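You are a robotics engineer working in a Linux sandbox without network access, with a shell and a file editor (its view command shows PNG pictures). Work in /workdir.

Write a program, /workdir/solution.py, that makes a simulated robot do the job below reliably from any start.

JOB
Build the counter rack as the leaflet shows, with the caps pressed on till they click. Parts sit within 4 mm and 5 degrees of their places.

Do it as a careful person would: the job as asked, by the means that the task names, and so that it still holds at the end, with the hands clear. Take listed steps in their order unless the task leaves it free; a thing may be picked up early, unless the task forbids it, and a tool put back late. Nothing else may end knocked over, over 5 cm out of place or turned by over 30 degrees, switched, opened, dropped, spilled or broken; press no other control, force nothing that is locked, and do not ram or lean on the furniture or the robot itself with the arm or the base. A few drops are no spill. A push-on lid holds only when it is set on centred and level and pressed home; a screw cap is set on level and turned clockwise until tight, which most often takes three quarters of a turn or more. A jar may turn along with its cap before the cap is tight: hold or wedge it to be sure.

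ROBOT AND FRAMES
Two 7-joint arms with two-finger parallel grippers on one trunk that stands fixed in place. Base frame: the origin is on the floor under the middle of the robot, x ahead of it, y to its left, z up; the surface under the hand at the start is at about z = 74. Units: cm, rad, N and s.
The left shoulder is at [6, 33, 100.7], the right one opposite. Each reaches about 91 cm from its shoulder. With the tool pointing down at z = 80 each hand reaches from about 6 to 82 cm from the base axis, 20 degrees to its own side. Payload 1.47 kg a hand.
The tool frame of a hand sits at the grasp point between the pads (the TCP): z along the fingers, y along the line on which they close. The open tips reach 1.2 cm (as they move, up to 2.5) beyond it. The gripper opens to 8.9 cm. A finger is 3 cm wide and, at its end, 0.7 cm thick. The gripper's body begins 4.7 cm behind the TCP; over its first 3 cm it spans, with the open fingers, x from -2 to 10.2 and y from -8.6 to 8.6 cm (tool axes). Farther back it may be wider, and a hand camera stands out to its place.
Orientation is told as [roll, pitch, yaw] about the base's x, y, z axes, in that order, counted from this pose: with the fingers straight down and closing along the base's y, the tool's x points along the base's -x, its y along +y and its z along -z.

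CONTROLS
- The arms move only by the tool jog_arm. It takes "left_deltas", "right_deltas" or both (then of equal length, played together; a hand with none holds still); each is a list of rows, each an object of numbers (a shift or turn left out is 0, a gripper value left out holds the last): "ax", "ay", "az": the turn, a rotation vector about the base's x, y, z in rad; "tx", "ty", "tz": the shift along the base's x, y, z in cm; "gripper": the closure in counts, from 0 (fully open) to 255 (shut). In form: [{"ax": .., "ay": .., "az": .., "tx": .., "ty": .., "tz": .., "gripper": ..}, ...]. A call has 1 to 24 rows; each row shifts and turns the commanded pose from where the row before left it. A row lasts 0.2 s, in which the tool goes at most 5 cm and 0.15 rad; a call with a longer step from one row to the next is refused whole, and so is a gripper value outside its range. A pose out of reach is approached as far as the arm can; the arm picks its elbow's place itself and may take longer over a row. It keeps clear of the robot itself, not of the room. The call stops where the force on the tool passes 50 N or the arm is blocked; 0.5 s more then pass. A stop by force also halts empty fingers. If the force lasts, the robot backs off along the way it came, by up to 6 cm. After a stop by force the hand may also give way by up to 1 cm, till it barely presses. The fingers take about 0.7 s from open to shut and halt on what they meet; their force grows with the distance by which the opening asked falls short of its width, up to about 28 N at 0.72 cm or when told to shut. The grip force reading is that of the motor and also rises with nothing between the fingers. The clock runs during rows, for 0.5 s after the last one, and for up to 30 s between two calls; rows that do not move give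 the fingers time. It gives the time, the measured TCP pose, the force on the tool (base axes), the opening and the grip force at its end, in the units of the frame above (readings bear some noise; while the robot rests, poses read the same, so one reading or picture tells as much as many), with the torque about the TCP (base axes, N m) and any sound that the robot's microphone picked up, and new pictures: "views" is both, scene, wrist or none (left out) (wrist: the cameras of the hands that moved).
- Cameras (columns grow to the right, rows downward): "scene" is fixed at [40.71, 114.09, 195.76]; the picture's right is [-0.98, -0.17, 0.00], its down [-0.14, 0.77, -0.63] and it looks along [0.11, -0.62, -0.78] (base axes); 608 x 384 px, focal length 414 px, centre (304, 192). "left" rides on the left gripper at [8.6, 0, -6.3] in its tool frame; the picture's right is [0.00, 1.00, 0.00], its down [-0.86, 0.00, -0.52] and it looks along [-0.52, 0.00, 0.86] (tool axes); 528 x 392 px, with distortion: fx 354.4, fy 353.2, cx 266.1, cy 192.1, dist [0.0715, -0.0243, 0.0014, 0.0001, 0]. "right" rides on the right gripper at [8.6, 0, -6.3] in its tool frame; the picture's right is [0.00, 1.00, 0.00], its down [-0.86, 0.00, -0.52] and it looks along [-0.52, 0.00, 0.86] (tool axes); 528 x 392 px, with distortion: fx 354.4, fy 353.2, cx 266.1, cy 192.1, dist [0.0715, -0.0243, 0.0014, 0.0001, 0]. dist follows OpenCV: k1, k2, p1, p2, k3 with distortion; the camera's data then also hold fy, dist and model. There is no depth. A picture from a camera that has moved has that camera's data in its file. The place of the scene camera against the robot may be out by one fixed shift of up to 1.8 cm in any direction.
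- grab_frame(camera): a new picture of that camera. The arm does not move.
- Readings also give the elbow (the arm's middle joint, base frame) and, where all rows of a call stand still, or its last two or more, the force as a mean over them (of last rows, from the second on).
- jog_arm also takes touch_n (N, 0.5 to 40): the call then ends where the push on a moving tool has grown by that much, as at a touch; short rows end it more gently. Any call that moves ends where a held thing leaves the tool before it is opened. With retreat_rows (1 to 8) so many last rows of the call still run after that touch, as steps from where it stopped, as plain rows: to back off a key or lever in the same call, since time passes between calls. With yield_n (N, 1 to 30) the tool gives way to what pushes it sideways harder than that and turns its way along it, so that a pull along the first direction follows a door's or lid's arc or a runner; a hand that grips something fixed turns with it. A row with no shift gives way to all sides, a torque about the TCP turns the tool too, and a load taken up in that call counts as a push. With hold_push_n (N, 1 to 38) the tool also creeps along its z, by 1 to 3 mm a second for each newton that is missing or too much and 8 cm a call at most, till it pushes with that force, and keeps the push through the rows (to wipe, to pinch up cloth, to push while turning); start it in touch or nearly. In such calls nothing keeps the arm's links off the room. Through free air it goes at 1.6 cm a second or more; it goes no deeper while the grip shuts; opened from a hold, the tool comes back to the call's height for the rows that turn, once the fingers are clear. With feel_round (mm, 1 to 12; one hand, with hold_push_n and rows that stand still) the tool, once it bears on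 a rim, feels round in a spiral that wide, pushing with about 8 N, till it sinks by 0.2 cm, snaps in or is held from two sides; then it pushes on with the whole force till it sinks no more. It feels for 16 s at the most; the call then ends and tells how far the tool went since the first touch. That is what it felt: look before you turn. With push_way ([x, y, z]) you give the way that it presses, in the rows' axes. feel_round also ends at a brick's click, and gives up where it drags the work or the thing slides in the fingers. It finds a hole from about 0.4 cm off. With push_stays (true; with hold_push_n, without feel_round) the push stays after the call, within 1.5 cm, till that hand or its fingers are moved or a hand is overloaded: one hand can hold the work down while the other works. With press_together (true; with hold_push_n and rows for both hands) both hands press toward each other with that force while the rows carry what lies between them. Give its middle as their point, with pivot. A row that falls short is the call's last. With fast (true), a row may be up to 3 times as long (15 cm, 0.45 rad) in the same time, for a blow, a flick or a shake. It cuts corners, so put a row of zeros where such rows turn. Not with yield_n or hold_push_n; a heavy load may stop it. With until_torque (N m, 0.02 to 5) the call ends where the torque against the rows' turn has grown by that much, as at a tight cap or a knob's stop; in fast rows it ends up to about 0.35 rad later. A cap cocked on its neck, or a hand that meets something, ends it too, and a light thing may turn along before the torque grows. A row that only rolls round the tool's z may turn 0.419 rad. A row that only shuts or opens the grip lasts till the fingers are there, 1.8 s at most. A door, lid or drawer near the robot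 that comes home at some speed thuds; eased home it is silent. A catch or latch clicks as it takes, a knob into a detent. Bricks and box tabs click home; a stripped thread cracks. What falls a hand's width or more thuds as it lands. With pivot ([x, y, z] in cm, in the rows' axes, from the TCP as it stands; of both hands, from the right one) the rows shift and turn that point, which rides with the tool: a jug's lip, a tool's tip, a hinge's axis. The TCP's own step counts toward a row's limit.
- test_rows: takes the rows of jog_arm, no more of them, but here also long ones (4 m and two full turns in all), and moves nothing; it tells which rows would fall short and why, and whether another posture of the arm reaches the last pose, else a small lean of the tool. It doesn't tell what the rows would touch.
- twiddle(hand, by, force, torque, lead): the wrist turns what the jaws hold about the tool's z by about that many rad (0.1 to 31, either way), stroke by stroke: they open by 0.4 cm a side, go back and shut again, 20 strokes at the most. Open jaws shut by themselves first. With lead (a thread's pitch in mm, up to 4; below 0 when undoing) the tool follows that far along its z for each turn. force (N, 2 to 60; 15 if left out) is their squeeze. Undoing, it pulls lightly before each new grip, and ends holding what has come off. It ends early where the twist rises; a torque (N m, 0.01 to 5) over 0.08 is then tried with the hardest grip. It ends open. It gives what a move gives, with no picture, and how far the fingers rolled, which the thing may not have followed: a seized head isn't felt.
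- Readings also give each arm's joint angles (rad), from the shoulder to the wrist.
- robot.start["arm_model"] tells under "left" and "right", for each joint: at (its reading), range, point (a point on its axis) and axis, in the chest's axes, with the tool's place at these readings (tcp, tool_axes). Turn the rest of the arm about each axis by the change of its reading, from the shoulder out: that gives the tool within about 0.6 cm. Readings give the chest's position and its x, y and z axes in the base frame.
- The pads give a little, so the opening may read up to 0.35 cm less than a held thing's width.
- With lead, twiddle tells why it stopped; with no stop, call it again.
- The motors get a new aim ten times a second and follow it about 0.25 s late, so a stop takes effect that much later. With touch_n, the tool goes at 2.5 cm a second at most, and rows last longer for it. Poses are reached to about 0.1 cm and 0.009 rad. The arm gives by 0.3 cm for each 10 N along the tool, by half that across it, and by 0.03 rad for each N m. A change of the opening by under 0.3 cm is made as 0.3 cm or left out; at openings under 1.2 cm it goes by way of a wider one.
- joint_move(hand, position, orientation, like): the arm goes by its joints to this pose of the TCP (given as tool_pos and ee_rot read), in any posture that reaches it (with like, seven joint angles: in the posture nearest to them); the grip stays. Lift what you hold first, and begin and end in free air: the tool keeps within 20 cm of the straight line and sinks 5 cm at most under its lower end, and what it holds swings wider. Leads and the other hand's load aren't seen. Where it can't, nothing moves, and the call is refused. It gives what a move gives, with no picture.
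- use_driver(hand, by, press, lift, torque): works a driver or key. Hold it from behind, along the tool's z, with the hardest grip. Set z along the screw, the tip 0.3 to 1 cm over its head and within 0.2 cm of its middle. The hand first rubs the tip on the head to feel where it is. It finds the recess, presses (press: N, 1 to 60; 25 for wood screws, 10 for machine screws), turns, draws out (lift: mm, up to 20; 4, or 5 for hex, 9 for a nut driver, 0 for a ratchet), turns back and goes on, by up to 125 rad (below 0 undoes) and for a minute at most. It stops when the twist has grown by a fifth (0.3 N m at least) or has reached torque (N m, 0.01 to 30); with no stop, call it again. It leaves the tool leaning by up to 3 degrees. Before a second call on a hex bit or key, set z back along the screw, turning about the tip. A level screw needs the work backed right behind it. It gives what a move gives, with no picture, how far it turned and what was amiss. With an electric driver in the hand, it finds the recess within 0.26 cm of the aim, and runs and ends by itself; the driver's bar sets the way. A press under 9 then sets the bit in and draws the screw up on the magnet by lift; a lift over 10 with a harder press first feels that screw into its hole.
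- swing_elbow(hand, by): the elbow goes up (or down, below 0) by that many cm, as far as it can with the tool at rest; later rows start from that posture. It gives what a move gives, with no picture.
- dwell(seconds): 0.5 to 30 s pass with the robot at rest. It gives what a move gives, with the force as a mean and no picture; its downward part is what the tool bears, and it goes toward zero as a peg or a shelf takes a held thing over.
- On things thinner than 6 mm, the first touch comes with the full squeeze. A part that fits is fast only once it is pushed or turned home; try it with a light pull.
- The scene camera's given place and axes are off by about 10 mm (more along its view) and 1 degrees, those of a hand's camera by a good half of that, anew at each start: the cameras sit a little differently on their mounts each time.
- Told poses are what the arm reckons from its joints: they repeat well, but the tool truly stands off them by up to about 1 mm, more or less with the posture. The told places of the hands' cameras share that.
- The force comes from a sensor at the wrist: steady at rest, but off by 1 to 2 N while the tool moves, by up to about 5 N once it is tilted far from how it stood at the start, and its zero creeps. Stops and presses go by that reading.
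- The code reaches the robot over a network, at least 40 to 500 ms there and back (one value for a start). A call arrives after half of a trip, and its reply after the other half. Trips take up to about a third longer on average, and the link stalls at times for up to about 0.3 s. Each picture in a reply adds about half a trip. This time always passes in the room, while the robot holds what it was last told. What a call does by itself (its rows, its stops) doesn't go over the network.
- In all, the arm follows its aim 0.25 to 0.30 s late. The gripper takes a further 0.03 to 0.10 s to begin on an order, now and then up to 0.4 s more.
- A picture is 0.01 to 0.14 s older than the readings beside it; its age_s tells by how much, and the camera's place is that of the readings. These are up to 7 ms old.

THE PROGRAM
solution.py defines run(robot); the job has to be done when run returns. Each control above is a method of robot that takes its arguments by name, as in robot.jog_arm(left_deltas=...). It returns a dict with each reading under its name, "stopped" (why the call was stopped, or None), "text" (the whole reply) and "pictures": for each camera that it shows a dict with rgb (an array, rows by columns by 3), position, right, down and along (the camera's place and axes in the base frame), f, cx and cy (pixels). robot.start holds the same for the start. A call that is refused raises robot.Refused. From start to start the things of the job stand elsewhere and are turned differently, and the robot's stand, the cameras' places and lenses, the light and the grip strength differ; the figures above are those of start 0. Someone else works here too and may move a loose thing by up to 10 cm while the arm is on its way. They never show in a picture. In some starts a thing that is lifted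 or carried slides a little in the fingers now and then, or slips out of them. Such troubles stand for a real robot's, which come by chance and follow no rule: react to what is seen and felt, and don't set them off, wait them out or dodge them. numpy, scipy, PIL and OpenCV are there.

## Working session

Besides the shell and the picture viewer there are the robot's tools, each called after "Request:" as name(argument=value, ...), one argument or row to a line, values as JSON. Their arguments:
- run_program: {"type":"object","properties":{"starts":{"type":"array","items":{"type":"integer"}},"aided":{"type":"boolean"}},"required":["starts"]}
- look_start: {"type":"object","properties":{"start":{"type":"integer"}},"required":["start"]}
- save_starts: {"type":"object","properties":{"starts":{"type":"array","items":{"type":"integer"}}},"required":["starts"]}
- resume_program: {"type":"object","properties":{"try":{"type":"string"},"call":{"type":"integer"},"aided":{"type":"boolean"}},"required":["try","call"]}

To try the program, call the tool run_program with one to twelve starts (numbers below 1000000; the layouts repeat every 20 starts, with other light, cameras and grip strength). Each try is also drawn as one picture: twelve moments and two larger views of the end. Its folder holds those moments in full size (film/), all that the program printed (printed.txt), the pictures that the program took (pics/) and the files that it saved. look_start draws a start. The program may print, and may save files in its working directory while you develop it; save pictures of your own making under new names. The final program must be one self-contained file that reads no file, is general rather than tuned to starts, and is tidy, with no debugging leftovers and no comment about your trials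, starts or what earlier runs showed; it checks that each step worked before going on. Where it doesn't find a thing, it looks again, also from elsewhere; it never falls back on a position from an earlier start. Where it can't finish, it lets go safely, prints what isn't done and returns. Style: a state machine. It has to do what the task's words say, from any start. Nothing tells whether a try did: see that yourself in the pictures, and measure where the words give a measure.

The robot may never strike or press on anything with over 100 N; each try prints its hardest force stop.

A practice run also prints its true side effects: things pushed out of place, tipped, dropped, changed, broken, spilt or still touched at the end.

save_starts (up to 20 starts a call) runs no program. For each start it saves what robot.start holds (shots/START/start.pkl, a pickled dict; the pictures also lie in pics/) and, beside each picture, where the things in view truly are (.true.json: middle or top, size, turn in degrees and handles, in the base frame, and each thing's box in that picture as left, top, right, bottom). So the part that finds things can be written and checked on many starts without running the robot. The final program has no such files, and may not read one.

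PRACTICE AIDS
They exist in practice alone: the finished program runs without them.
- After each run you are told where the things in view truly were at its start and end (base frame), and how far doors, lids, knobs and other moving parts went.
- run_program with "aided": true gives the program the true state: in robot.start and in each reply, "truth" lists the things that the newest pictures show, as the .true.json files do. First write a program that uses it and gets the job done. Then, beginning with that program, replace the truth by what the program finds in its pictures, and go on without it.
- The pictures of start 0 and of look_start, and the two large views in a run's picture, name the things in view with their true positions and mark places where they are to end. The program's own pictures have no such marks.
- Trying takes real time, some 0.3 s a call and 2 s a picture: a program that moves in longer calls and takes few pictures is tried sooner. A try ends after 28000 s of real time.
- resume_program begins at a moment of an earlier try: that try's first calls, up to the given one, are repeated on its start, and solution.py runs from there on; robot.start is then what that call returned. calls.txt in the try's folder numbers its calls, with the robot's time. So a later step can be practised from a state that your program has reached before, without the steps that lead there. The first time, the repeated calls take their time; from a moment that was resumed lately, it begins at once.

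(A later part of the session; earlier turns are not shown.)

```bash
cd /workdir && cat dev/src/60_robot.py dev/src/62_grasps.py dev/src/64_places.py
```

```text
# --------------------------------------------------------------------------------------
# The robot and what it believes about the room
# --------------------------------------------------------------------------------------

ROW_KEYS = ("tx", "ty", "tz", "ax", "ay", "az")
IN_FRONT, OVER_TABLE = (18.0, 120.0), (33.0, 64.0)
BEHIND = np.array([span((-40, -9), 24, (60, 220)), span((-60, -24), 200, (60, 220))])
UNSEEN = np.array([span((24, 110), 220, (TABLE, 97.0)), span((82, 110), 220, (TABLE, 102.0))])


class Setback(Exception):
    """A step did not work; the state machine decides what to try next."""


class Refusal(Setback):
    """The robot would not carry out a call."""


class Lost(Exception):
    """A part is not where it was believed to be."""

    def __init__(self, part, why):
        super().__init__(f"the {part.shape.name} {why}")
        self.part = part


class Arm:
    """One arm: its readings, its load and the calls that move it."""

    def __init__(self, cell, name, kinematics):
        self.cell, self.name, self.kinematics = cell, name, kinematics
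        self.side = np.sign(kinematics.shoulder[1])
        self.camera = Camera()
        self.aim = pose()
        self.load = self.grip = self.pinch = None
        self.way_back = []

    def read(self, reply):
        rotation = Rotation.from_euler("xyz", reply[f"{self.name}_ee_rot"]).as_matrix() @ TOOL_DOWN
        self.tool = pose(reply[f"{self.name}_tool_pos"], rotation)
        self.joints = np.array(reply[f"{self.name}_joint angles"])
        self.force = np.array(reply[f"{self.name}_contact_force"])
        self.opening = float(np.clip(reply[f"{self.name}_opening"], 0, FULL_OPENING))
        shift, spin = difference(self.aim, self.tool)
        if norm(shift) > 0.4 or norm(spin) > 0.03:
            self.aim = self.tool
        if self.load:
            self.load.frame = self.tool @ self.grip

    def hold(self, part, frame):
        """Notes that the part is in the fingers, at this frame."""
        if self.load is not part:
            self.load, self.pinch = part, self.opening
        self.grip, part.frame = inverse(self.tool) @ frame, frame

    @property
    def other(self):
        return next(arm for arm in self.cell.arms if arm is not self)

    @property
    def body(self):
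        """The hand with its load, in the tool frame."""
        return merged([hand_solid(self.opening)] + ([solid(self.grip, self.load.shape.hull)] if self.load else []))

    @property
    def balls(self):
        return link_balls(*self.kinematics.frames(self.joints))[0]

    def play_rows(self, rows, **options):
        return self.cell.call("jog_arm", **{f"{self.name}_deltas": rows}, **options)

    def jog(self, target, touch=8.0, step=1.0):
        """Feels its way along a straight line; tells whether it got to the end without a touch."""
        start = self.aim
        shift, spin = difference(start, target)
        count = max(1, math.ceil(max(norm(shift) / step, norm(spin) / (0.04 * step))))
        row = dict(zip(ROW_KEYS, map(float, np.r_[shift, spin] / count)))
        for first in range(0, count, 24):
            rows = [row] * min(24, count - first)
            self.aim = between(start, target, (first + len(rows)) / count)
            if self.play_rows(rows, touch_n=touch)["stopped"]:
                self.aim = self.tool
                return False
        return True

    def press_down(self, force):
        """Presses straight down; tells whether that made something click."""
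        reply = self.play_rows([{}] * 10, hold_push_n=force, push_way=[0.0, 0.0, -1.0])
        self.aim = self.tool
        return "click" in reply["text"]

    def advance(self, target):
        """Goes one step further into a tight place, and notes the way back."""
        self.way_back.append(self.aim)
        if not self.jog(target):
            raise Setback(f"the {self.name} hand touched something")

    def withdraw(self):
        """Goes back to free air by the way that has been noted."""
        while self.way_back:
            self.jog(self.way_back.pop(), touch=15.0, step=2.0)

    def set_opening(self, opening):
        self.play_rows([{"gripper": int(np.clip(round(255 * (1 - opening / FULL_OPENING)), 0, 255))}])

    def let_go(self, room):
        self.load = None
        self.set_opening(self.opening + room)

    def travel(self, goal):
        """Goes to a posture through free air."""
        if np.abs(goal - self.joints).max() < 0.02:
            return
        space, body = self.cell.space(self), self.body
        for clearance in (2.8, 1.2):
            path = find_path(space, body, self.joints, goal, clearance, OVER_TABLE if self.load else IN_FRONT)
            if path:
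                break
        else:
            raise Setback(f"there is no free path for the {self.name} arm")
        for posture in path:
            for piece in short_moves(self.kinematics, self.joints, posture, 1.5 if self.load else 2.6):
                self.move_joints(piece)

    def move_joints(self, posture):
        """One straight move of the joints; if it is refused, the same move in two halves."""
        tool = self.kinematics.forward(posture)
        angles = Rotation.from_matrix(tool[:3, :3] @ TOOL_DOWN).as_euler("xyz")
        try:
            reply = self.cell.call("joint_move", hand=self.name, position=tool[:3, 3].tolist(),
                                   orientation=angles.tolist(), like=posture.tolist())
        except Refusal:
            if np.abs(posture - self.joints).max() < 0.1:
                raise
            for half in ((self.joints + posture) / 2, posture):
                self.move_joints(half)
            return
        if reply["stopped"] or np.abs(self.joints - posture).max() > 0.35:
            raise Setback(f"the {self.name} arm did not get to its posture")
        self.aim = tool

    def look(self):
        picture = self.cell.call("grab_frame", camera=self.name)["pictures"][self.name]
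        return View(picture, self.camera, self.cell.robot_blockers(self))


class Cell:
    """The two arms and the things that they know of."""

    def __init__(self, robot):
        self.robot = robot
        chest = pose(robot.start["chest position"], np.array(robot.start["chest axes"]).T)
        self.arms = [Arm(self, name, Kinematics(robot.start["arm_model"][name], chest)) for name in ("left", "right")]
        self.columns = np.array([arm.kinematics.shoulder - k * 6 * Z for arm in self.arms for k in range(2, 5)])
        self.parts = []
        self.unseen = [UNSEEN]
        self.random = np.random.default_rng(0)
        for arm in self.arms:
            arm.read(robot.start)

    def call(self, control, **arguments):
        try:
            reply = getattr(self.robot, control)(**arguments)
        except self.robot.Refused as refusal:
            raise Refusal(f"{control} was refused: {refusal}") from None
        for arm in self.arms:
            if f"{arm.name}_tool_pos" in reply:
                arm.read(reply)
        for arm in self.arms:
            if arm.load and (arm.opening < 0.5 * arm.pinch or f"({arm.name} hand): the held thing left" in reply["text"]):
                raise Lost(arm.load, "slipped out of the fingers")
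        return reply

    @property
    def rack(self):
        """The parts that are in their places, beginning with the plinth."""
        return [part for part in self.parts if part.done]

    def blockers(self, but):
        return [part.blocker for part in self.parts if part is not but]

    def space(self, arm, without=(), extra=(), postures=None):
        """What the arm has to keep clear of, with the other arm in the given postures or as it stands."""
        other = arm.other
        parts = [part for part in [*self.parts, *extra] if part is not arm.load and part not in without]
        solids = [solid(*part.blocker) for part in parts] + [solid(pose(), boxes) for boxes in (BEHIND, *self.unseen)]
        balls, radii = [self.columns, other.kinematics.shoulder], [np.full(len(self.columns), 6.5), LINK_RADII[:1]]
        for posture in [other.joints] if postures is None else postures:
            frames = other.kinematics.frames(posture)
            solids.append(solid(frames[2][0], hand_boxes(other.opening)))
            if other.load and other.load not in without:
                solids.append(solid(frames[2][0] @ other.grip, other.load.shape.hull))
            balls.append(link_balls(*frames)[0])
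            radii.append(LINK_RADII)
        return Space(arm.kinematics, merged(solids), np.vstack(balls), np.concatenate(radii))

    def robot_blockers(self, arm):
        """The parts of the robot that may hide something from the arm's camera."""
        cubes = arm.other.balls[:, :, None] + 0.85 * LINK_RADII[:, None, None] * (-1, 1)
        return [(arm.tool, grown(finger_boxes(arm.opening)[:8], 0.1)),
                (arm.other.tool, hand_boxes(arm.other.opening)), (pose(), cubes)]


def viewing_tools(eyes, targets, rolls, dip=0.0):
    """Tool poses that put the camera at each eye, looking at its target, for several rolls.

    With a dip, the target shows so far above the picture's middle, away from the fingers.
    """
    along = unit(np.atleast_2d(targets - eyes))[:, None]
    level = unit(cross(along, unit(Z + 0.01 * X)))
    angles = 2 * math.pi * np.arange(rolls)[:, None] / rolls
    right = np.cos(angles) * level + np.sin(angles) * cross(along, level)
    axes = np.stack([right, cross(along, right), np.broadcast_to(along, right.shape)], -1)
    return (pose(np.atleast_2d(eyes)[:, None], axes @ turn(-dip * X)) @ inverse(CAMERA)).reshape(-1, 4, 4)


def go_to_best(arm, tools, costs=0.0, coming=()):
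    """Takes the arm to the cheapest of the tool poses that it can get to; tells whether it did.

    It stays out of the postures that the other arm is coming to.
    """
    space, body = arm.cell.space(arm, postures=[arm.other.joints, *coming]), arm.body
    reach = reach_along(space, tools[:, None], body, arm.joints, space.hand_gaps(tools, body) > 2.5)
    total = reach.costs + costs
    for best in np.argsort(total)[:3]:
        if np.isfinite(total[best]):
            try:
                arm.travel(reach.joints[best])
                return True
            except Setback:
                continue
    return False


def park(arm, coming=()):
    """Takes the arm out of the other one's way."""
    random = arm.cell.random
    spots = random.uniform((34, 38, 108), (50, 58, 124), (24, 3)) * (1, arm.side, 1)
    rotations = turn(np.outer(random.uniform(-math.pi, math.pi, len(spots)), Z)) @ (arm.tool[:3, :3] if arm.load else TOOL_DOWN)
    go_to_best(arm, pose(spots, rotations), coming=coming)


def postures_along(arm, first, tools):
    postures = [first]
    for tool in tools:
        postures.append(arm.kinematics.follow(postures[-1], tool[None], 6)[0][0])
    return postures


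def go_to_start(arm, postures):
    """Takes the arm to the first of the postures, once the other arm has made room for all of them."""
    other = arm.other
    if arm.cell.space(other, postures=postures).gaps(other.joints[None], other.body)[0] < 1.0:
        park(other, postures)
    try:
        arm.travel(postures[0])
    except Setback:
        park(other, postures)
        arm.travel(postures[0])
# --------------------------------------------------------------------------------------
# Grasps, as tool poses in the part's frame
# --------------------------------------------------------------------------------------

Grasps = namedtuple("Grasps", "tools widths costs askew")
FINGER_ROOM = 1.1
HAND_BALLS = np.array([(0, 0, 0.5, 3.0), (0, 3.5, -4.5, 3.4), (0, -3.5, -4.5, 3.4), (0, 0, -10.5, 5.8),
                       (0, 0, -17, 5.8), (9.2, 0, -8.5, 3.6), (0, 0, -26, 8.5)])


def backed(tools, distance):
    """The tool poses, drawn back along their fingers."""
    return shifted(tools, -distance * tools[..., :3, 2])


def pinches(shape, centres, closing, width, depths, cost=0.0, askew=False, angles=range(0, 360, 15)):
    """Grasps that close along one line round the centres, with the tips so deep beyond them."""
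    first = -Z if abs(closing[2]) < 0.5 else Y
    tools, costs = [], []
    for centre, depth, angle, sign in itertools.product(np.array(centres, float), depths, angles, (1, -1)):
        approach = math.cos(angle * DEG) * first + math.sin(angle * DEG) * cross(closing, first)
        tools.append(pose(centre + approach * (depth - tip_reach(width)), axes_from(approach, sign * closing)))
        costs.append(cost + 0.1 * norm(centre - shape.middle) + 0.8 * (max(depths) - depth))
    tools, hand, part = np.array(tools), hand_solid(width + 0.4, width + FINGER_ROOM), solid(pose(), shape.hull)
    free = np.min([body_gaps(backed(tools, distance), hand, part) for distance in (0, 2, 4)], 0) > 0.15
    return Grasps(tools[free], np.full(free.sum(), width), np.array(costs)[free], np.full(free.sum(), askew))


def corner_pinches(shape, centres, width, depths):
    """Grasps on a square part that are turned against its faces, for where the arm can do no better."""
    return [pinches(shape, centres, heading((quarter + angle) * DEG),
                    round(width * math.sqrt(2) * math.cos((45 - abs(angle)) * DEG), 2), depths,
                    cost=1.0 + abs(angle) / 15, askew=True, angles=range(-90, 91, 15))
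            for quarter in (0, 90) for angle in (-30, -15, 15, 30, 45)]


@cache
def grasps_of(shape):
    if shape is UPRIGHT:
        along = [(0, 0, z) for z in (2.5, 6.3, 9.8, 11.5, 13.2, 16.5, 20.2)]
        groups = [pinches(shape, along, closing, POST, (0.55, 1.5)) for closing in (X, Y)]
        groups += corner_pinches(shape, [(0, 0, 11.5), (0, 0, 20.2)], POST, (1.8,))
    elif shape is BEAM:
        along = [(x, 0, 0) for x in range(-8, 9, 2)]
        angles = [side + tilt for side in (0, 180) for tilt in range(-60, 61, 15)]
        groups = [pinches(shape, along, Y, 1.4, (0.0, 0.75), angles=angles),
                  pinches(shape, along, Z, 2.2, (0.35, 0.9), cost=0.8, angles=angles)]
    elif shape is DECK:
        angles, depths = range(-60, 61, 10), (0.3, 0.65, 0.95)
        groups = [pinches(shape, [(x, y, 2.2) for x in (-4, -2, 0, 2, 4) for y in (-7.05, 7.05)], Y, 0.3, depths, angles=angles),
                  pinches(shape, [(x, y, 2.2) for x in (-10.65, 10.65) for y in (-2, 0, 2)], X, 0.3, depths, 3.0, angles=angles)]
        groups = [group._replace(costs=group.costs + 0.3 * np.abs(dot(group.tools[:, :2, 3], cross(group.tools[:, :3, 1], Z)[:, :2])))
                  for group in groups]
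    else:
        centre = [(0, 0, 1.0)]
        groups = [pinches(shape, centre, closing, CAP_WIDTH, (-0.1, 0.3, 0.7)) for closing in (X, Y)]
        groups += corner_pinches(shape, centre, CAP_WIDTH, (0.3, 0.7))
    return Grasps(*(np.concatenate(column) for column in zip(*groups)))


@cache
def twins_of(shape):
    """For each turn that leaves the shape as it is, which grasp each grasp turns into."""
    tools = grasps_of(shape).tools
    return np.array([cdist((symmetry @ tools).reshape(-1, 16), tools.reshape(-1, 16)).argmin(1) for symmetry in shape.symmetry])


def crowding(first, second):
    """Cost of having one hand at each of the first tool poses and the other at each of the second."""
    one, two = (HAND_BALLS[:, :3] @ np.swapaxes(tools[:, :3, :3], 1, 2) + tools[:, None, :3, 3] for tools in (first, second))
    gaps = np.full((len(first), len(second)), FAR)
    for a, b in np.ndindex(len(HAND_BALLS), len(HAND_BALLS)):
        np.minimum(gaps, cdist(one[:, a], two[:, b]) - HAND_BALLS[a, 3] - HAND_BALLS[b, 3], out=gaps)
    spread = ramp(cdist(one[:, -1], two[:, -1]), 20.0, 42.0)
    return np.where(gaps > 0.2, 0.25 * (FAR - gaps) + 2.0 * (1 - spread), np.inf).astype(np.float32)


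@cache
def crowding_of(shape):
    return crowding(grasps_of(shape).tools, grasps_of(shape).tools)
# --------------------------------------------------------------------------------------
# The places of the parts in the rack, and the way into each
# --------------------------------------------------------------------------------------

RACK_TOP = TABLE + PLATE + POST_HEIGHT
Step = namedtuple("Step", "frame look", defaults=(False,))


def level_frame(position, along):
    return pose(position, turn(yaw_of(along) * Z))


def raised(frame, height):
    return shifted(frame, height * Z)


class Place:
    """Where a part belongs. Its goal follows from where the things that bear it really are.

    The way in is a list of the part's frames that ends right over the goal. The hand leaves by
    drawing back along its fingers and then, where it would stand among the uprights, by rising.
    """

    shape, drops, draw_back, rise_to = None, (0.0,), 8.0, 0.0

    def __init__(self, name, bearers):
        self.name, self.bearers, self.part = name, bearers, None

    @property
    def frame(self):
        return self.part.frame if self.part else self.goal()

    def goal(self):
        raise NotImplementedError

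    def way_in(self, goal):
        raise NotImplementedError

    def key_points(self):
        """Points of the part at which it has to fit, in its own frame."""
        return self.shape.corners

    def misfit(self, frame, aim):
        return norm(apply(frame, self.key_points()) - apply(aim, self.key_points())).max()


class Base(Place):
    shape = PLINTH


class Socket(Place):
    shape = UPRIGHT

    def __init__(self, name, base, x, y):
        super().__init__(name, [base])
        self.seat = level_frame((x, y, PLATE), -x * X)

    def goal(self):
        return self.bearers[0].frame @ self.seat

    def way_in(self, goal):
        return [Step(raised(goal, 9.0)), Step(raised(goal, 3.6), look=True)]

    def key_points(self):
        return np.array([(0, 0, 0.0), (0, 0, 8.0)])


class Pockets(Place):
    """A beam has only 2 mm of play between its uprights, so it is swung in between them end by end."""

    shape, drops, draw_back, rise_to = BEAM, (0.0, 0.4, 0.8, 1.2), 4.0, RACK_TOP + 5.0

    def __init__(self, name, sockets, floor):
        super().__init__(name, sockets)
        self.floor = floor

    def goal(self):
        a, b = (apply(socket.frame, (POST / 2, 0, self.floor + TONGUE_DROP)) for socket in self.bearers)
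        return level_frame((a + b) / 2, b - a)

    def way_in(self, goal):
        along, over = goal[:3, 0], raised(goal, POCKET_DEPTH + 0.8)
        side = -np.sign(goal[0, 1])
        aside = side * goal[:3, 1]
        swung = turned(over, -side * 6.5 * DEG * Z, apply(over, 12.4 * X))
        beside = shifted(swung, 2.6 * aside - 0.6 * along)
        return [Step(raised(beside, RACK_TOP + 4.0 - beside[2, 3])), Step(beside, look=True),
                Step(shifted(swung, -0.6 * along)), Step(shifted(swung, 0.22 * along)),
                Step(shifted(over, 0.22 * along)), Step(over)]

    def key_points(self):
        return np.array([(-12.0, 0, 0), (12.0, 0, 0)])


class Shelf(Place):
    shape, draw_back, rise_to = DECK, 4.0, RACK_TOP + 5.0

    def __init__(self, name, beams, sockets):
        super().__init__(name, [*beams, *sockets])

    def goal(self):
        beams, posts = (np.array([place.frame for place in group]) for group in (self.bearers[:2], self.bearers[2:]))
        along = unit(beams[0, :3, 0] + np.sign(beams[0, :3, 0] @ beams[1, :3, 0]) * beams[1, :3, 0])
        centre = beams[:, :3, 3].mean(0) + (BEAM_TOP - RIB) * Z
        between_posts = (posts[:, :3, 3] + posts[:, :3, 2] * (centre[2] - posts[:, 2:3, 3])).mean(0)
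        return level_frame(centre + along * ((between_posts - centre) @ along), along)

    def way_in(self, goal):
        over_pockets = TABLE + PLATE + POCKET_FLOORS[1] + POCKET_DEPTH + 0.2 - goal[2, 3]
        last = [Step(raised(goal, 1.6), look=True)] if over_pockets > 3 else []
        return [Step(raised(goal, RACK_TOP + 3.0 - goal[2, 3])), Step(raised(goal, over_pockets), look=True), *last]

    def key_points(self):
        return np.array([(x, y, RIB) for x in (-10.5, 10.5) for y in (-6.0, 6.0)])


class PostTop(Place):
    shape, draw_back, clicked = CAP, 7.0, False

    def goal(self):
        return self.bearers[0].frame @ pose((POST_HEIGHT - CAP_DEPTH) * Z)

    def way_in(self, goal):
        return [Step(raised(goal, 6.0)), Step(raised(goal, CAP_DEPTH + 0.8), look=True)]


class Spot(Place):
    """A free spot on the table."""

    drops = (0.0, 0.3, 0.6, 1.0)

    def __init__(self, shape, frame):
        super().__init__("table", [])
        self.shape, self.rest = shape, frame

    def goal(self):
        return self.rest

    def way_in(self, goal):
        return [Step(raised(goal, 6.0), look=True), Step(raised(goal, 1.5))]


def rack_stages(plinth):
    """The leaflet's steps in their order. Within a step the far side comes first."""
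    base = Base("plinth", [])
    base.part = plinth
    far = np.sign(plinth.frame[0, 1])
    left = np.sign(plinth.frame[1, 0])
    rows = {name: [Socket(f"{name} {end} upright", base, 13.5 * left * x, 6.5 * far * y) for end, x in (("left", 1), ("right", -1))]
            for name, y in (("far", 1), ("near", -1))}
    sockets = [*rows["far"], *rows["near"]]
    stages = [sockets]
    for level, floor in zip(("lower", "upper"), POCKET_FLOORS):
        beams = [Pockets(f"{level} {name} beam", row, floor) for name, row in rows.items()]
        stages += [beams, [Shelf(f"{level} deck", beams, sockets)]]
    return stages + [[PostTop(f"cap of the {socket.name}", [socket]) for socket in sockets]]
```

```bash
cd /workdir && cat dev/src/66_routes.py dev/src/70_sight.py
```

```text
# --------------------------------------------------------------------------------------
# Choosing arms and grasps
# --------------------------------------------------------------------------------------

LEAST_GAP, HOVER, LIFT = 0.22, 8.0, 4.5
HANDOVER_COST, SET_DOWN_COST = 4.0, 25.0


def sweep(paths, anchor):
    """The poses along the paths, at most 3 cm apart, beginning with the anchor."""
    yield paths[:, anchor]
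    for a, b in itertools.pairwise(paths.swapaxes(0, 1)):
        shift = b[:, :3, 3] - a[:, :3, 3]
        count = math.ceil(norm(shift).max() / 3.0)
        for k in range(count):
            yield shifted(a, shift * k / count)
    yield paths[:, -1]


def judge(arm, space, paths, widths, anchor):
    """Cost and first posture for each path of the hand, with fingers set for things of these widths."""
    kinematics = arm.kinematics
    wrists = backed(paths[:, anchor], -kinematics.wrist_in_tool[2])[:, :3, 3]
    reach = kinematics.upper + kinematics.fore + norm(kinematics.wrist_in_tool[:2])
    gaps = np.where(norm(wrists - kinematics.shoulder) < reach, FAR, -FAR)
    for width in np.unique(widths[gaps > 0]):
        hand, group = hand_solid(width, width + FINGER_ROOM), np.nonzero((widths == width) & (gaps > 0))[0]
        for tools in sweep(paths[group], anchor):
            alive = gaps[group] > LEAST_GAP
            apart = np.where(table_gaps(tools[alive], hand) > LEAST_GAP, FAR, -FAR)
            apart[apart > 0] = body_gaps(tools[alive][apart > 0], hand, space.things)
            gaps[group[alive]] = np.minimum(gaps[group[alive]], apart)
    costs, joints = reach_along(space, paths, hand_solid(4.0), arm.joints, gaps > LEAST_GAP, anchor)
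    return Reach(costs + 1.5 * (1 - ramp(gaps, LEAST_GAP, 1.5)), joints)


def picking(arm, space, part, tools, widths):
    """Cost and first posture for taking the part with each grasp; space does not hold the part."""
    at = part.frame @ tools
    lifted = body_gaps(np.array([raised(part.frame, h) for h in (0.0, 1.5, 3.0, LIFT)]), solid(pose(), part.shape.hull), space.things)
    blocked = np.inf if lifted.min() < min(0.0, lifted[0]) - 0.3 else 0.0
    costs, joints = judge(arm, space, np.stack([backed(at, HOVER), at, raised(at, LIFT)], 1), widths, 1)
    return Reach(costs + blocked, joints)


def least_drops(space, place, goals, tools, widths):
    """How far over its seat the part has to be let go, for the fingers to keep off what is below."""
    gaps, seated = np.zeros((len(place.drops), len(tools))), goals @ tools
    for (k, drop), width in itertools.product(enumerate(place.drops if len(place.drops) > 1 else ()), np.unique(widths)):
        gaps[k, widths == width] = space.hand_gaps(raised(seated[widths == width], drop), hand_solid(width, width + FINGER_ROOM))
    return np.array(place.drops)[np.argmax(gaps >= np.minimum(LEAST_GAP + 0.1, gaps[-1] - 0.02), 0)]


def way_out(place, seated):
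    """The hand's poses after it has let go."""
    back = backed(seated, place.draw_back)
    return [back, shifted(back, np.maximum(place.rise_to - back[..., 2:3, 3], 0.0) * Z)]


def placing(arm, space, place, goals, tools, widths):
    """Cost and first posture for bringing the part to each goal with the grasp that goes with it."""
    ways = np.array([[step.frame for step in place.way_in(goal)] for goal in goals.reshape(-1, 4, 4)]) @ tools[:, None]
    drops = least_drops(space, place, goals, tools, widths)
    seated = shifted(goals @ tools, drops[:, None] * Z)
    paths = np.concatenate([ways, np.stack([seated, *way_out(place, seated)], 1)], 1)
    costs, joints = judge(arm, space, paths, widths, ways.shape[1])
    return Reach(costs + 1.5 * drops, joints)


def passed_on(crowded, costs):
    """For each giver's grasp, the cost of going on by way of each taker's grasp."""
    return HANDOVER_COST + crowded + costs.astype(np.float32)


def onward_costs(cell, place, without=()):
    """For each arm and grasp, the cost of getting from there into the place, by up to two handovers."""
    shape, grasps = place.shape, grasps_of(place.shape)
    direct = {}
    for arm in cell.arms:
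        square, costs = ~grasps.askew, np.full(len(grasps.tools), np.inf)
        costs[square] = placing(arm, cell.space(arm, without, postures=()), place, place.goal(),
                                grasps.tools[square], grasps.widths[square]).costs
        direct[arm] = costs[twins_of(shape)].min(0)
    onward = direct
    for _ in range(2 if shape in (UPRIGHT, BEAM) else 0):
        onward = {arm: np.minimum(direct[arm], passed_on(crowding_of(shape), taking_costs(shape, onward[arm.other])).min(1))
                  for arm in cell.arms}
    return onward


def taking_costs(shape, onward):
    grasps = grasps_of(shape)
    return np.where(grasps.askew, np.inf, grasps.costs + onward)


def set_down_costs(shape):
    """Cost of going on by way of the table; it is least for grasps from the part's upper side."""
    return SET_DOWN_COST + 2.0 * (1 + grasps_of(shape).tools[:, 2, 2]) * (shape is not UPRIGHT)


Pick = namedtuple("Pick", "cost arm part tool width joints")


def best_pick(cell, part, onward=None, without=(), extra=(), unrest=0.0):
    """The cheapest way to take up a part, counting what has to follow."""
    grasps, picks = grasps_of(part.shape), []
    usable = ~grasps.askew | (part.frame[2, 2] > 0.99)
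    for arm in cell.arms:
        costs, joints = np.full(len(usable), np.inf), np.zeros((len(usable), 7))
        space = cell.space(arm, [part, *without], extra, postures=())
        costs[usable], joints[usable] = picking(arm, space, part, grasps.tools[usable], grasps.widths[usable])
        costs += grasps.costs + np.minimum(set_down_costs(part.shape), onward[arm] if onward else np.inf)
        best = np.argmin(costs + unrest * cell.random.random(len(costs)))
        picks.append(Pick(costs[best], arm, part, grasps.tools[best], grasps.widths[best], joints[best]))
    return min(picks, key=lambda pick: pick.cost)


def obstructions(cell, part, others):
    """Those of the other parts that have to go before this one can be taken up."""
    if not np.isfinite(best_pick(cell, part, None, others).cost):
        return []
    for other in sorted(others, key=lambda other: -norm(other.centre - part.centre)):
        fewer = [each for each in others if each is not other]
        if np.isfinite(best_pick(cell, part, None, fewer).cost):
            others = fewer
    return others


def plan_meeting(giver, tool, width):
    """Postures in which the giver shows its load and the other hand hovers before this grasp on it."""
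    cell, taker, part = giver.cell, giver.other, giver.load
    own = inverse(giver.grip)
    rotations = Rotation.random(2500, cell.random).as_matrix()
    across = unit(rotations @ (backed(own, 24.0) - backed(tool, 24.0))[:3, 3]) * giver.side
    forward = rotations @ (own[:3, 2] + tool[:3, 2])
    rotations = rotations[(across[:, 1] > 0.6) & (forward[:, 0] > -0.3) & (forward[:, 2] < 0.5)]
    centres = cell.random.uniform((42, -14, 88), (58, 14, 114), (len(rotations), 3))
    frames = pose(centres - rotations @ part.shape.middle, rotations)
    spaces = [cell.space(arm, [part], postures=()) for arm in (giver, taker)]
    frames = frames[spaces[0].hand_gaps(frames, solid(pose(), part.shape.hull)) > 3.0]
    if not len(frames):
        return None
    paths = (np.stack([frames @ own, backed(frames @ own, HOVER)], 1), np.stack([backed(frames @ tool, HOVER), frames @ tool], 1))
    giving = judge(giver, spaces[0], paths[0], np.full(len(frames), giver.opening + 2.0), 0)
    taking = judge(taker, spaces[1], paths[1], np.full(len(frames), width + 2.0), 1)
    costs = giving.costs + taking.costs + 0.04 * (frames[:, :3, :3] @ part.shape.middle + frames[:, :3, 3])[:, 2]
    for k in np.argsort(costs)[:min(20, np.isfinite(costs).sum())]:
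        giver_ends, taker_ends = (np.vstack([reach.joints[k], arm.kinematics.follow(reach.joints[k], path[k, 1:], 4)[0]])
                                  for arm, reach, path in zip((giver, taker), (giving, taking), paths))
        if cell.space(taker, [part], postures=giver_ends).gaps(taker_ends, hand_solid(width + 2.0)).min() > 0.8:
            return giving.joints[k], taking.joints[k]
    return None


Plan = namedtuple("Plan", "cost joints symmetry drop")


def plan_placing(arm, places):
    """For each of these places of one kind, the best way to put the load there with the grip as it is."""
    place, symmetry = places[0], np.array(arm.load.shape.symmetry)
    space = arm.cell.space(arm, postures=())
    goals = np.repeat([place.goal() for place in places], len(symmetry), 0)
    tools = np.tile(symmetry @ inverse(arm.grip), (len(places), 1, 1))
    widths = np.full(len(tools), arm.opening)
    reach, drops = placing(arm, space, place, goals, tools, widths), least_drops(space, place, goals, tools, widths)
    best = reach.costs.reshape(len(places), -1).argmin(1)
    return [Plan(reach.costs[k], reach.joints[k], symmetry[choice], drops[k])
            for choice, k in zip(best, best + len(symmetry) * np.arange(len(places)))]


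Handover = namedtuple("Handover", "cost tool width postures")


def plan_handover(giver, onward, limit, unrest):
    """The best handover that costs less than the limit, or None."""
    shape, grasps = giver.load.shape, grasps_of(giver.load.shape)
    costs = passed_on(crowding(inverse(giver.grip)[None], grasps.tools)[0], taking_costs(shape, onward[giver.other]))
    costs = costs + unrest * giver.cell.random.random(len(costs))
    for k in np.argsort(costs)[:12]:
        postures = costs[k] < limit and plan_meeting(giver, grasps.tools[k], grasps.widths[k])
        if postures:
            return Handover(costs[k], grasps.tools[k], grasps.widths[k], postures)
    return None


RESTS = {UPRIGHT: [np.eye(3), *quarter_turns((X, [1, 3]), (Y, [3]))], BEAM: [np.eye(3), *quarter_turns((X, [1, 3, 2]))],
         DECK: [np.eye(3)], CAP: [np.eye(3), *quarter_turns((X, [1, 2]))]}


def plan_set_down(arm, rack, onward):
    """A free spot for the load, from which it is easily taken up again once the rack stands there."""
    cell, shape, options = arm.cell, arm.load.shape, []
    things = cell.space(arm, extra=rack, postures=()).things
    for number, rest in enumerate(RESTS[shape]):
        places = cell.random.uniform((36, -54, 0, -math.pi), (62, 54, 0, math.pi), (1500, 4))
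        frames = pose(places[:, :3], turn(np.outer(places[:, 3], Z))) @ shape.resting(pose(-rest @ shape.middle, rest), TABLE)
        gaps = body_gaps(frames, solid(pose(), grown(shape.hull, 1.5)), things)
        inland = (frames[:, 0, :3] @ shape.corners.T).min(1) + frames[:, 0, 3] > 34
        chosen = np.argsort(-gaps - cell.random.random(len(gaps)))
        chosen = chosen[inland[chosen] & (gaps[chosen] > 0)][:80]
        if not len(chosen):
            continue
        spots = [Spot(shape, frame) for frame in frames[chosen]]
        plans = plan_placing(arm, spots)
        costs = np.array([plan.cost for plan in plans]) + 0.5 * (FAR - gaps[chosen])
        for k in np.argsort(costs)[:min(3, np.isfinite(costs).sum())]:
            again = best_pick(cell, Part(shape, spots[k].rest), onward, [arm.load], rack).cost
            options.append((costs[k] + again + (3.0 if number and not onward else 0.0), spots[k], plans[k]))
    cost, spot, plan = min(options, key=lambda option: option[0], default=(np.inf, None, None))
    if not np.isfinite(cost):
        raise Setback(f"there is no spot to set the {shape.name} down")
    return spot, plan
# --------------------------------------------------------------------------------------
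# Looking: over the whole table, at a part ahead of the hand, and at the work
# --------------------------------------------------------------------------------------

STATIONS = np.array([((32, 10, 128), (60, 6, 78)), ((62, 12, 126), (66, -4, 78)), ((42, 26, 134), (46, 22, 78)),
                     ((68, 26, 128), (68, 40, 78)), ((54, 66, 126), (64, 36, 78)), ((30, 44, 130), (60, 46, 78))], float)
INVENTORY = {DECK: 2, BEAM: 4, HOLDER: 1, LEAFLET: 1, UPRIGHT: 4, CAP: 4}
LOOKING_OPENING = 1.5
CLOSE_REACHES = (16, 6, 2)


def tour(cell, stray):
    """Pictures of the table from high over it, each hand on its own side, up to so far off the stations."""
    views = []
    for arm in cell.arms:
        if arm.load:
            continue
        arm.set_opening(LOOKING_OPENING)
        for eye, target in STATIONS * (1, arm.side, 1):
            eye = eye + stray * cell.random.uniform((-1, -1, -0.5), (1, 1, 0.2))
            if go_to_best(arm, viewing_tools(eye, target, 12)):
                views.append(arm.look())
    return views


def eyes_round(cell, target, distances, elevations, count):
    """Camera places on all sides of a point."""
    azimuth, elevation, distance = cell.random.uniform(*zip((0, 360), elevations, distances), (count, 3)).T
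    return target + distance[:, None] * (heading(azimuth * DEG) * np.cos(elevation * DEG)[:, None] + np.outer(np.sin(elevation * DEG), Z))


def share_in_sight(eyes, points, blockers):
    """For each camera place, the share of the points that nothing hides."""
    hidden = np.zeros((len(points), len(eyes)), bool)
    for frame, boxes in blockers:
        back = inverse(frame)
        hidden |= [pierces(point, apply(back, eyes), boxes) for point in apply(back, points)]
    return 1 - hidden.mean(0)


def look_round(cell, target, count):
    """Pictures of one spot from several sides."""
    views = []
    for arm in itertools.islice(itertools.cycle(arm for arm in cell.arms if not arm.load), count):
        eyes = eyes_round(cell, target, (30, 40), (45, 85), 60)
        costs = 6 * (1 - share_in_sight(eyes, target + 6 * CORNERS[1::2] * (1, 1, 0.2), cell.blockers(None)))
        for view in views:
            costs += 6 * ramp(norm(eyes - view.frame[:3, 3]), 22.0, 5.0)
        if go_to_best(arm, viewing_tools(eyes, target, 4), np.repeat(costs, 4)):
            views.append(arm.look())
    return views


def find_plinth(cell, views):
    """Finds the plinth and sets the cameras' mountings right on it."""
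    guesses = usual_guesses(Chart(views), PLINTH)
    if not guesses:
        raise Setback("the plinth is not to be seen")
    frame = max(guesses, key=lambda guess: guess[0])[1][0]
    plinth = Part(PLINTH, fit_pose(views, PLINTH, frame, on_table(1.0, 0.05), reaches=(14, 8)).frame)
    calibrate(views, [plinth], cell.parts, (16, 10, 6, 3, 2))
    if not still_there(cell, plinth, views):
        raise Setback("the plinth is not to be seen")
    return plinth


def still_there(cell, part, views):
    """Refits a part; false if the pictures show its place without it."""
    freedom = on_table(0.3, 0.03) if part.level else any_way(0.2, 0.02)
    fit = fit_pose(views, part.shape, part.frame, freedom, cell.blockers(part), (4, 2))
    if fit.support > GOOD_SUPPORT:
        part.frame = fit.frame
    return fit.support > 0.8 * GOOD_SUPPORT or fit.count < 15


def missing(cell, shape):
    return INVENTORY[shape] - sum(part.shape is shape for part in cell.parts)


def take_stock(cell, views):
    """Adds the parts that the pictures show and that were not known yet."""
    chart = Chart(views, tall=[part for part in cell.parts if part.done and part.shape is not PLINTH])
    for shape in INVENTORY:
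        if missing(cell, shape):
            cell.parts += find(chart, shape, missing(cell, shape), cell.parts)
            if shape in (BEAM, CAP):
                calibrate(views, [part for part in cell.parts if part.level and part.shape not in (LEAFLET, HOLDER)],
                          cell.parts, (4, 2))


def slid(part, distances):
    """The part's frame and, if it is long and thin, that frame slid along its length."""
    if part.shape not in (UPRIGHT, BEAM):
        return [part.frame]
    along = part.frame[:3, np.argmax(np.diff(part.shape.bounds))]
    return [part.frame] + [shifted(part.frame, sign * distance * along) for distance in distances for sign in (-1, 1)]


def sight_loose(arm, part):
    """Refits the part that the hand hovers before."""
    standing = part.shape is UPRIGHT and abs(part.frame[2, 2]) > 0.5
    freedom = on_table(0.5, 0.06) if part.level else any_way(0.25, 0.02)
    fit = best_fit([arm.look()], part.shape, slid(part, () if standing else (1.5, 3.0, 4.5, 6.0)), freedom,
                   arm.cell.blockers(part), CLOSE_REACHES)
    if fit.support < GOOD_SUPPORT:
        raise Lost(part, "is no longer where it was")
    part.frame = fit.frame


def in_hand(arm):
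    """How the load may be off in the fingers: it slides and swivels between the pads, and a thin wall sags."""
    shape = arm.load.shape
    sag = 0.05 if shape is DECK else 0.015
    freedom = np.kron(np.eye(2), arm.tool[:3, :3]) @ np.diag([0.35, 0.12, 0.35, sag, 0.06, sag])
    if is_askew(arm):
        freedom = np.column_stack([freedom, np.r_[0, 0, 0, 0.15 * arm.load.frame[:3, 2]]])
    return Unknown(arm.load, freedom, arm.tool[:3, 3])


def is_askew(arm):
    """Whether the load is held by its edges and not by two faces."""
    return np.abs(arm.grip[1, :3]).max() < math.cos(9 * DEG) and arm.load.shape is not DECK


def sight_load(arm, views):
    """Refits the load in the fingers."""
    part, freedom, centre = in_hand(arm)
    fit = best_fit(views, part.shape, slid(part, (0.8, 1.6)), freedom, arm.cell.blockers(part), CLOSE_REACHES, centre)
    if fit.support > 0.8 * GOOD_SUPPORT:
        arm.hold(part, fit.frame)
    return fit


def sight_work(arm, place):
    """Refits the load together with the things that it has to fit, from both hands' pictures."""
    views = [arm.look(), arm.other.look()]
    sight_load(arm, views[:1])
    adjust(views, [in_hand(arm), *(bearer.play() for bearer in place.bearers)], arm.cell.parts, (8, 4, 2), (0.1, 0.2))
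    arm.hold(arm.load, arm.load.frame)


def sight_seated(arm, place):
    """Refits a part that has been let go in its place, together with the things that bear it."""
    views, part = [arm.look(), arm.other.look()], place.part
    unknowns = [Unknown(part, any_way(0.4, 0.03), part.centre), *(bearer.play() for bearer in place.bearers)]
    adjust(views, unknowns, arm.cell.parts, (8, 4, 2), (0.15, 0.2))
    if fit_pose(views, part.shape, part.frame, any_way(0.05, 0.005), arm.cell.blockers(part), (2,)).support < 0.8 * GOOD_SUPPORT:
        raise Lost(part, f"did not stay in place as the {place.name}")


def post_observer(worker, place, coming):
    """Brings the other hand's camera to where it sees the fit well, and from another side than the worker's."""
    cell, observer = worker.cell, worker.other
    frame = [step.frame for step in place.way_in(place.goal()) if step.look][-1]
    tool, points = frame @ inverse(worker.grip), apply(frame, place.key_points())
    target = points.mean(0)
    eyes = eyes_round(cell, target, 0.9 * norm(points - target).max() + np.array([18.0, 32.0]), (12, 70), 500)
    eyes = eyes[norm(eyes - observer.kinematics.shoulder) < 76]
    balls = link_balls(*worker.kinematics.frames(coming[1]))[0]
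    blockers = [*cell.blockers(worker.load), (tool, hand_boxes(worker.opening)),
                (pose(), balls[:, :, None] + LINK_RADII[:, None, None] * (-1, 1))]
    own_ray = unit(apply(tool, CAMERA[:3, 3]) - target)
    costs = (10 * (1 - share_in_sight(eyes, points, blockers)) + 4 * (unit(eyes - target) @ own_ray) ** 2
             + 0.1 * norm(eyes - target))
    observer.set_opening(LOOKING_OPENING)
    return any(go_to_best(observer, viewing_tools(eyes[batch], target, 6), np.repeat(costs[batch], 6), coming)
               for batch in np.array_split(np.argsort(costs), 3))
```

```bash
cd /workdir && cat dev/src/72_skills.py dev/src/80_machine.py
```

```text
# --------------------------------------------------------------------------------------
# Skills: taking up, handing over, fitting in, setting down
# --------------------------------------------------------------------------------------

SEATED = 0.32
PRESS_FORCE = 28.0


def widest_opening(space, tool, width):
    """The widest opening that the hand has room for on its way to the grasp."""
    tools = np.array([backed(tool, distance) for distance in np.linspace(0, HOVER, 7)])
    openings = width + np.array([3.6, 2.8, 2.0, 1.5, FINGER_ROOM])
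    gaps = np.array([space.hand_gaps(tools, hand_solid(width + 0.9, opening)).min() for opening in openings])
    return openings[np.argmax(gaps >= min(0.5, gaps[-1] - 0.01))]


def pinched_frame(arm, part, tool):
    """Where the part is once the fingers have centred it; the opening tells whether they have turned it too."""
    spins = np.arange(-45, 46, 3 if part.shape in (UPRIGHT, CAP) and abs(tool[2, 1]) < 0.1 else 45) * DEG
    turned_tools = pose(rotation=turn(np.outer(spins, Z))) @ tool
    widths = np.abs(turned_tools[:, :3, 1]) @ np.diff(part.shape.hull[0])[:, 0]
    return arm.tool @ inverse(turned_tools[np.argmin(np.abs(widths - arm.opening) + 0.3 * np.abs(spins))])


def grasp(arm, part, tool, width):
    """Moves in from the hover and shuts the fingers on the part."""
    opening = arm.opening
    arm.advance(backed(part.frame @ tool, 0.6 * HOVER))
    arm.advance(part.frame @ tool)
    arm.set_opening(0.0)
    narrowest = min(width, np.diff(part.shape.hull[0]).min() if part.shape is not CAP else CAP_WIDTH)
    if not max(0.4 * narrowest, narrowest - 0.45) < arm.opening < width + 0.5:
        arm.set_opening(opening)
        raise Lost(part, "was not between the fingers")
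    arm.hold(part, pinched_frame(arm, part, tool) if part.shape in (UPRIGHT, CAP) else arm.tool @ inverse(tool))


def take_up(pick):
    _, arm, part, tool, width, joints = pick
    aim = part.frame @ tool
    go_to_start(arm, postures_along(arm, joints, [aim, raised(aim, LIFT)]))
    arm.set_opening(widest_opening(arm.cell.space(arm), aim, width))
    sight_loose(arm, part)
    if norm((part.frame @ tool - aim)[:3, 3]) > 1.0:
        raise Lost(part, "has been shifted")
    grasp(arm, part, tool, width)
    arm.way_back = [raised(arm.tool, LIFT)]
    arm.withdraw()
    sight_load(arm, [arm.look()])


def hand_over(giver, tool, width, postures):
    taker, part = giver.other, giver.load
    go_to_start(giver, [postures[0]])
    taker.set_opening(width + 2.0)
    taker.travel(postures[1])
    views = [giver.look(), taker.look()]
    sight_load(giver, views[:1])
    adjust(views, [in_hand(giver)], giver.cell.parts, (8, 4, 2), (0.25, 0.05))
    giver.hold(part, part.frame)
    grasp(taker, part, tool, width)
    taker.way_back = []
    giver.let_go(2.0)
    giver.way_back = [backed(giver.tool, HOVER)]
    giver.withdraw()
    sight_load(taker, [taker.look()])


def carrying(arm, frame):
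    """The tool pose that brings the load to a frame."""
    return frame @ inverse(arm.grip)


def bring_in(arm, place, first=0):
    """Takes the load along the way into its place, and lines it up by sight at the steps that ask for it."""
    for number, step in list(enumerate(place.way_in(place.goal())))[first:]:
        arm.advance(carrying(arm, place.way_in(place.goal())[number].frame))
        for _ in range(3 if step.look else 0):
            sight_work(arm, place)
            aim = place.way_in(place.goal())[number].frame
            off = place.misfit(arm.load.frame, aim)
            arm.jog(carrying(arm, aim))
            if off < 0.25:
                break


def lower(arm, place, drop):
    """Lowers the load till it bears on something, or to so far over its seat."""
    arm.way_back.append(arm.tool)
    arm.jog(carrying(arm, raised(place.goal(), drop if drop else -0.3)), touch=5.0, step=0.3)


def seat(arm, place, drop):
    """Lowers the load into its place; if it catches on the way, lifts it and lines it up anew."""
    last_look = max(number for number, step in enumerate(place.way_in(place.goal())) if step.look)
    bring_in(arm, place)
    for _ in range(3):
        lower(arm, place, drop)
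        if place.shape is CAP:
            press_home(arm)
        sight_work(arm, place)
        if place.misfit(arm.load.frame, raised(place.goal(), drop)) < SEATED:
            return
        arm.jog(arm.way_back.pop(), touch=15.0)
        sight_work(arm, place)
        arm.jog(carrying(arm, place.way_in(place.goal())[-1].frame))
    raise Setback(f"the {place.name} does not go in")


def press_home(arm):
    arm.play_rows([{}] * 12, hold_push_n=PRESS_FORCE, push_way=[0.0, 0.0, -1.0])
    print("pressed", arm.cell.clicks)


def release(arm, place):
    """Lets go and leaves the place."""
    arm.way_back = way_out(place, arm.tool)[::-1]
    arm.let_go(FINGER_ROOM)
    arm.jog(arm.way_back.pop(), touch=15.0)


def start_placing(arm, place, plan):
    """The arm's postures from the start of the way in to the end of the way out."""
    arm.hold(arm.load, arm.load.frame @ inverse(plan.symmetry))
    seated = carrying(arm, raised(place.goal(), plan.drop))
    tools = [carrying(arm, step.frame) for step in place.way_in(place.goal())[1:]]
    return postures_along(arm, plan.joints, [*tools, seated, *way_out(place, seated)])


def insert(arm, place, plan):
    part, postures = arm.load, start_placing(arm, place, plan)
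    go_to_start(arm, postures)
    if not post_observer(arm, place, postures):
        raise Setback(f"the {arm.other.name} hand has no view of the {place.name}")
    seat(arm, place, plan.drop)
    release(arm, place)
    place.part, part.done, part.frame = part, True, place.goal()
    sight_seated(arm, place)
    arm.withdraw()
    if place.misfit(part.frame, place.goal()) > SEATED:
        raise Lost(part, f"does not sit right as the {place.name}")


def set_down(arm, spot, plan):
    part = arm.load
    go_to_start(arm, start_placing(arm, spot, plan))
    sight_load(arm, [arm.look()])
    bring_in(arm, spot)
    lower(arm, spot, 0.0)
    release(arm, spot)
    part.frame = spot.goal()
    sight_loose(arm, part)
    arm.withdraw()
# --------------------------------------------------------------------------------------
# The state machine
# --------------------------------------------------------------------------------------

MOST_SETBACKS, MOST_STEPS = 30, 400


class State(Enum):
    SURVEY = auto()
    CHOOSE = auto()
    PICK = auto()
    ROUTE = auto()
    HAND_OVER = auto()
    INSERT = auto()
    SET_DOWN = auto()
    RECOVER = auto()
    INSPECT = auto()
    GIVE_UP = auto()
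    END = auto()


class Job:
    """Each state is a method that does its work and returns the next state."""

    def __init__(self, robot):
        self.cell = Cell(robot)
        self.stages, self.last_seen, self.cleared, self.stranded = [], [], [], {}
        self.pick_plan = self.handover = self.plan = None
        self.clearing = False
        self.setbacks = self.unrest = self.surveys = 0

    def run(self, state=State.SURVEY):
        for steps in itertools.count():
            if state is State.END:
                return
            if self.setbacks > MOST_SETBACKS or steps > MOST_STEPS:
                state = State.GIVE_UP
            try:
                state = getattr(self, state.name.lower())()
            except (Setback, Lost) as trouble:
                print(f"{state.name}: {trouble}")
                self.setbacks, self.unrest = self.setbacks + 1, self.unrest + 1
                if isinstance(trouble, Lost):
                    self.forget(trouble.part)
                state = State.RECOVER

    # What the states ask about the job

    @property
    def places(self):
        return [place for stage in self.stages for place in stage]

    @property
    def place(self):
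        """The first place that is still empty."""
        return next((place for place in self.places if not place.part), None)

    @property
    def carrier(self):
        return next((arm for arm in self.cell.arms if arm.load), None)

    def loose(self, *shapes):
        return [part for part in self.cell.parts if part.shape in shapes and not part.done]

    def rack_to_come(self, shape):
        """The parts that will have been added by the time that the last one of this shape is in."""
        last = max(number for number, place in enumerate(self.places) if place.shape is shape)
        return [Part(place.shape, place.goal()) for place in self.places[:last + 1] if not place.part]

    def is_stranded(self, part):
        """Whether the growing rack would put the part out of reach."""
        if part not in self.stranded:
            gone = self.loose(UPRIGHT, part.shape) if part.shape is not CAP else self.loose(*RESTS)
            self.stranded[part] = not np.isfinite(best_pick(self.cell, part, None, gone, self.rack_to_come(part.shape)).cost)
        return self.stranded[part]

    def plan_clearing(self, part):
        """Plans to move the part to a free spot, or first another that is in its way; false if neither can be done."""
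        if part in self.cleared:
            return False
        self.pick_plan, self.clearing = best_pick(self.cell, part, unrest=self.unrest), True
        if not np.isfinite(self.pick_plan.cost):
            others = [other for other in self.loose(*RESTS) if other is not part and other not in self.cleared]
            picks = (best_pick(self.cell, other, unrest=self.unrest) for other in obstructions(self.cell, part, others))
            self.pick_plan = next((pick for pick in picks if np.isfinite(pick.cost)), None)
        return self.pick_plan is not None

    def forget(self, part):
        """Strikes off a part whose whereabouts are no longer known."""
        self.last_seen.append(part.centre * (1, 1, 0) + TABLE * Z)
        self.cell.parts = [other for other in self.cell.parts if other is not part]
        for arm in self.cell.arms:
            if arm.load is part:
                arm.load = None
        for place in self.places:
            if place.part is part:
                place.part = None

    # The states

    def survey(self):
        cell = self.cell
        cell.unseen = [UNSEEN]
        try:
            views = tour(cell, 8.0 if self.surveys else 0.0)
            for spot in self.last_seen[-2:]:
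                views += look_round(cell, spot, 3)
        finally:
            cell.unseen, self.surveys = [], self.surveys + 1
        if not self.stages:
            plinth = find_plinth(cell, views)
            plinth.done = True
            cell.parts.append(plinth)
            self.stages = rack_stages(plinth)
        for part in self.loose(*INVENTORY):
            if not any(arm.load is part for arm in cell.arms) and not still_there(cell, part, views):
                cell.parts.remove(part)
        take_stock(cell, views)
        if any(missing(cell, shape) for shape in RESTS) and self.surveys % 3:
            raise Setback("not every part has been found")
        self.last_seen, self.surveys = [], 3
        return State.ROUTE if self.carrier else State.CHOOSE

    def choose(self):
        cell, place = self.cell, self.place
        if not place:
            return State.INSPECT
        candidates = self.loose(place.shape)
        if not candidates:
            return State.SURVEY
        stranded = sorted(filter(self.is_stranded, self.loose(*RESTS)), key=lambda part: part in candidates)
        urgent = [stranded.pop()] if stranded and stranded[-1] in candidates else []
        if any(self.plan_clearing(part) for part in stranded):
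            return State.PICK
        onward = onward_costs(cell, place)
        if not any(np.isfinite(costs).any() for costs in onward.values()):
            near_by = sorted(self.loose(*RESTS), key=lambda part: norm(part.centre - place.goal()[:3, 3]))
            if any(self.plan_clearing(part) for part in near_by):
                return State.PICK
            raise Setback(f"there is no way in for the {place.name}")
        for parts in (urgent, candidates):
            picks = [best_pick(cell, part, onward, unrest=self.unrest) for part in parts]
            if any(np.isfinite(pick.cost) for pick in picks):
                self.pick_plan, self.clearing = min(picks, key=lambda pick: pick.cost), False
                return State.PICK
            if any(self.plan_clearing(part) for part in parts):
                return State.PICK
        self.last_seen.append(candidates[0].centre)
        raise Setback(f"no {place.shape.name} is within reach")

    def pick(self):
        take_up(self.pick_plan)
        self.stranded.pop(self.pick_plan.part, None)
        self.cleared += [self.pick_plan.part] * self.clearing
        return State.ROUTE

    def route(self):
        arm = self.carrier
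        if self.clearing or arm.load.shape is not self.place.shape:
            return State.SET_DOWN
        self.plan = plan_placing(arm, [self.place])[0]
        direct = np.inf if is_askew(arm) else self.plan.cost
        if direct > HANDOVER_COST + 3.0 and arm.load.shape in (UPRIGHT, BEAM):
            self.handover = plan_handover(arm, onward_costs(self.cell, self.place), direct - 2.0, self.unrest)
            if self.handover:
                return State.HAND_OVER
        return State.INSERT if np.isfinite(direct) else State.SET_DOWN

    def hand_over(self):
        hand_over(self.carrier, *self.handover[1:])
        return State.ROUTE

    def insert(self):
        place = self.place
        insert(self.carrier, place, self.plan)
        print(f"The {place.name} is in.")
        self.unrest, self.cleared = 0, []
        return State.CHOOSE

    def set_down(self):
        arm = self.carrier
        shape = arm.load.shape
        onward = onward_costs(self.cell, self.place) if shape is self.place.shape and not self.clearing else None
        set_down(arm, *plan_set_down(arm, self.rack_to_come(shape) if shape in [p.shape for p in self.places if not p.part] else [], onward))
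        return State.CHOOSE

    def recover(self):
        for arm in self.cell.arms:
            arm.withdraw()
        if self.last_seen or not self.stages or self.surveys % 3:
            return State.SURVEY
        self.clearing |= self.unrest % 3 == 0
        return State.ROUTE if self.carrier else State.CHOOSE

    def inspect(self):
        for arm in self.cell.arms:
            park(arm)
        print("The rack is built.")
        return State.END

    def give_up(self):
        print("Not done:", ", ".join(place.name for place in self.places if not place.part) or "the whole rack")
        return State.END


def run(robot):
    Job(robot).run()
```

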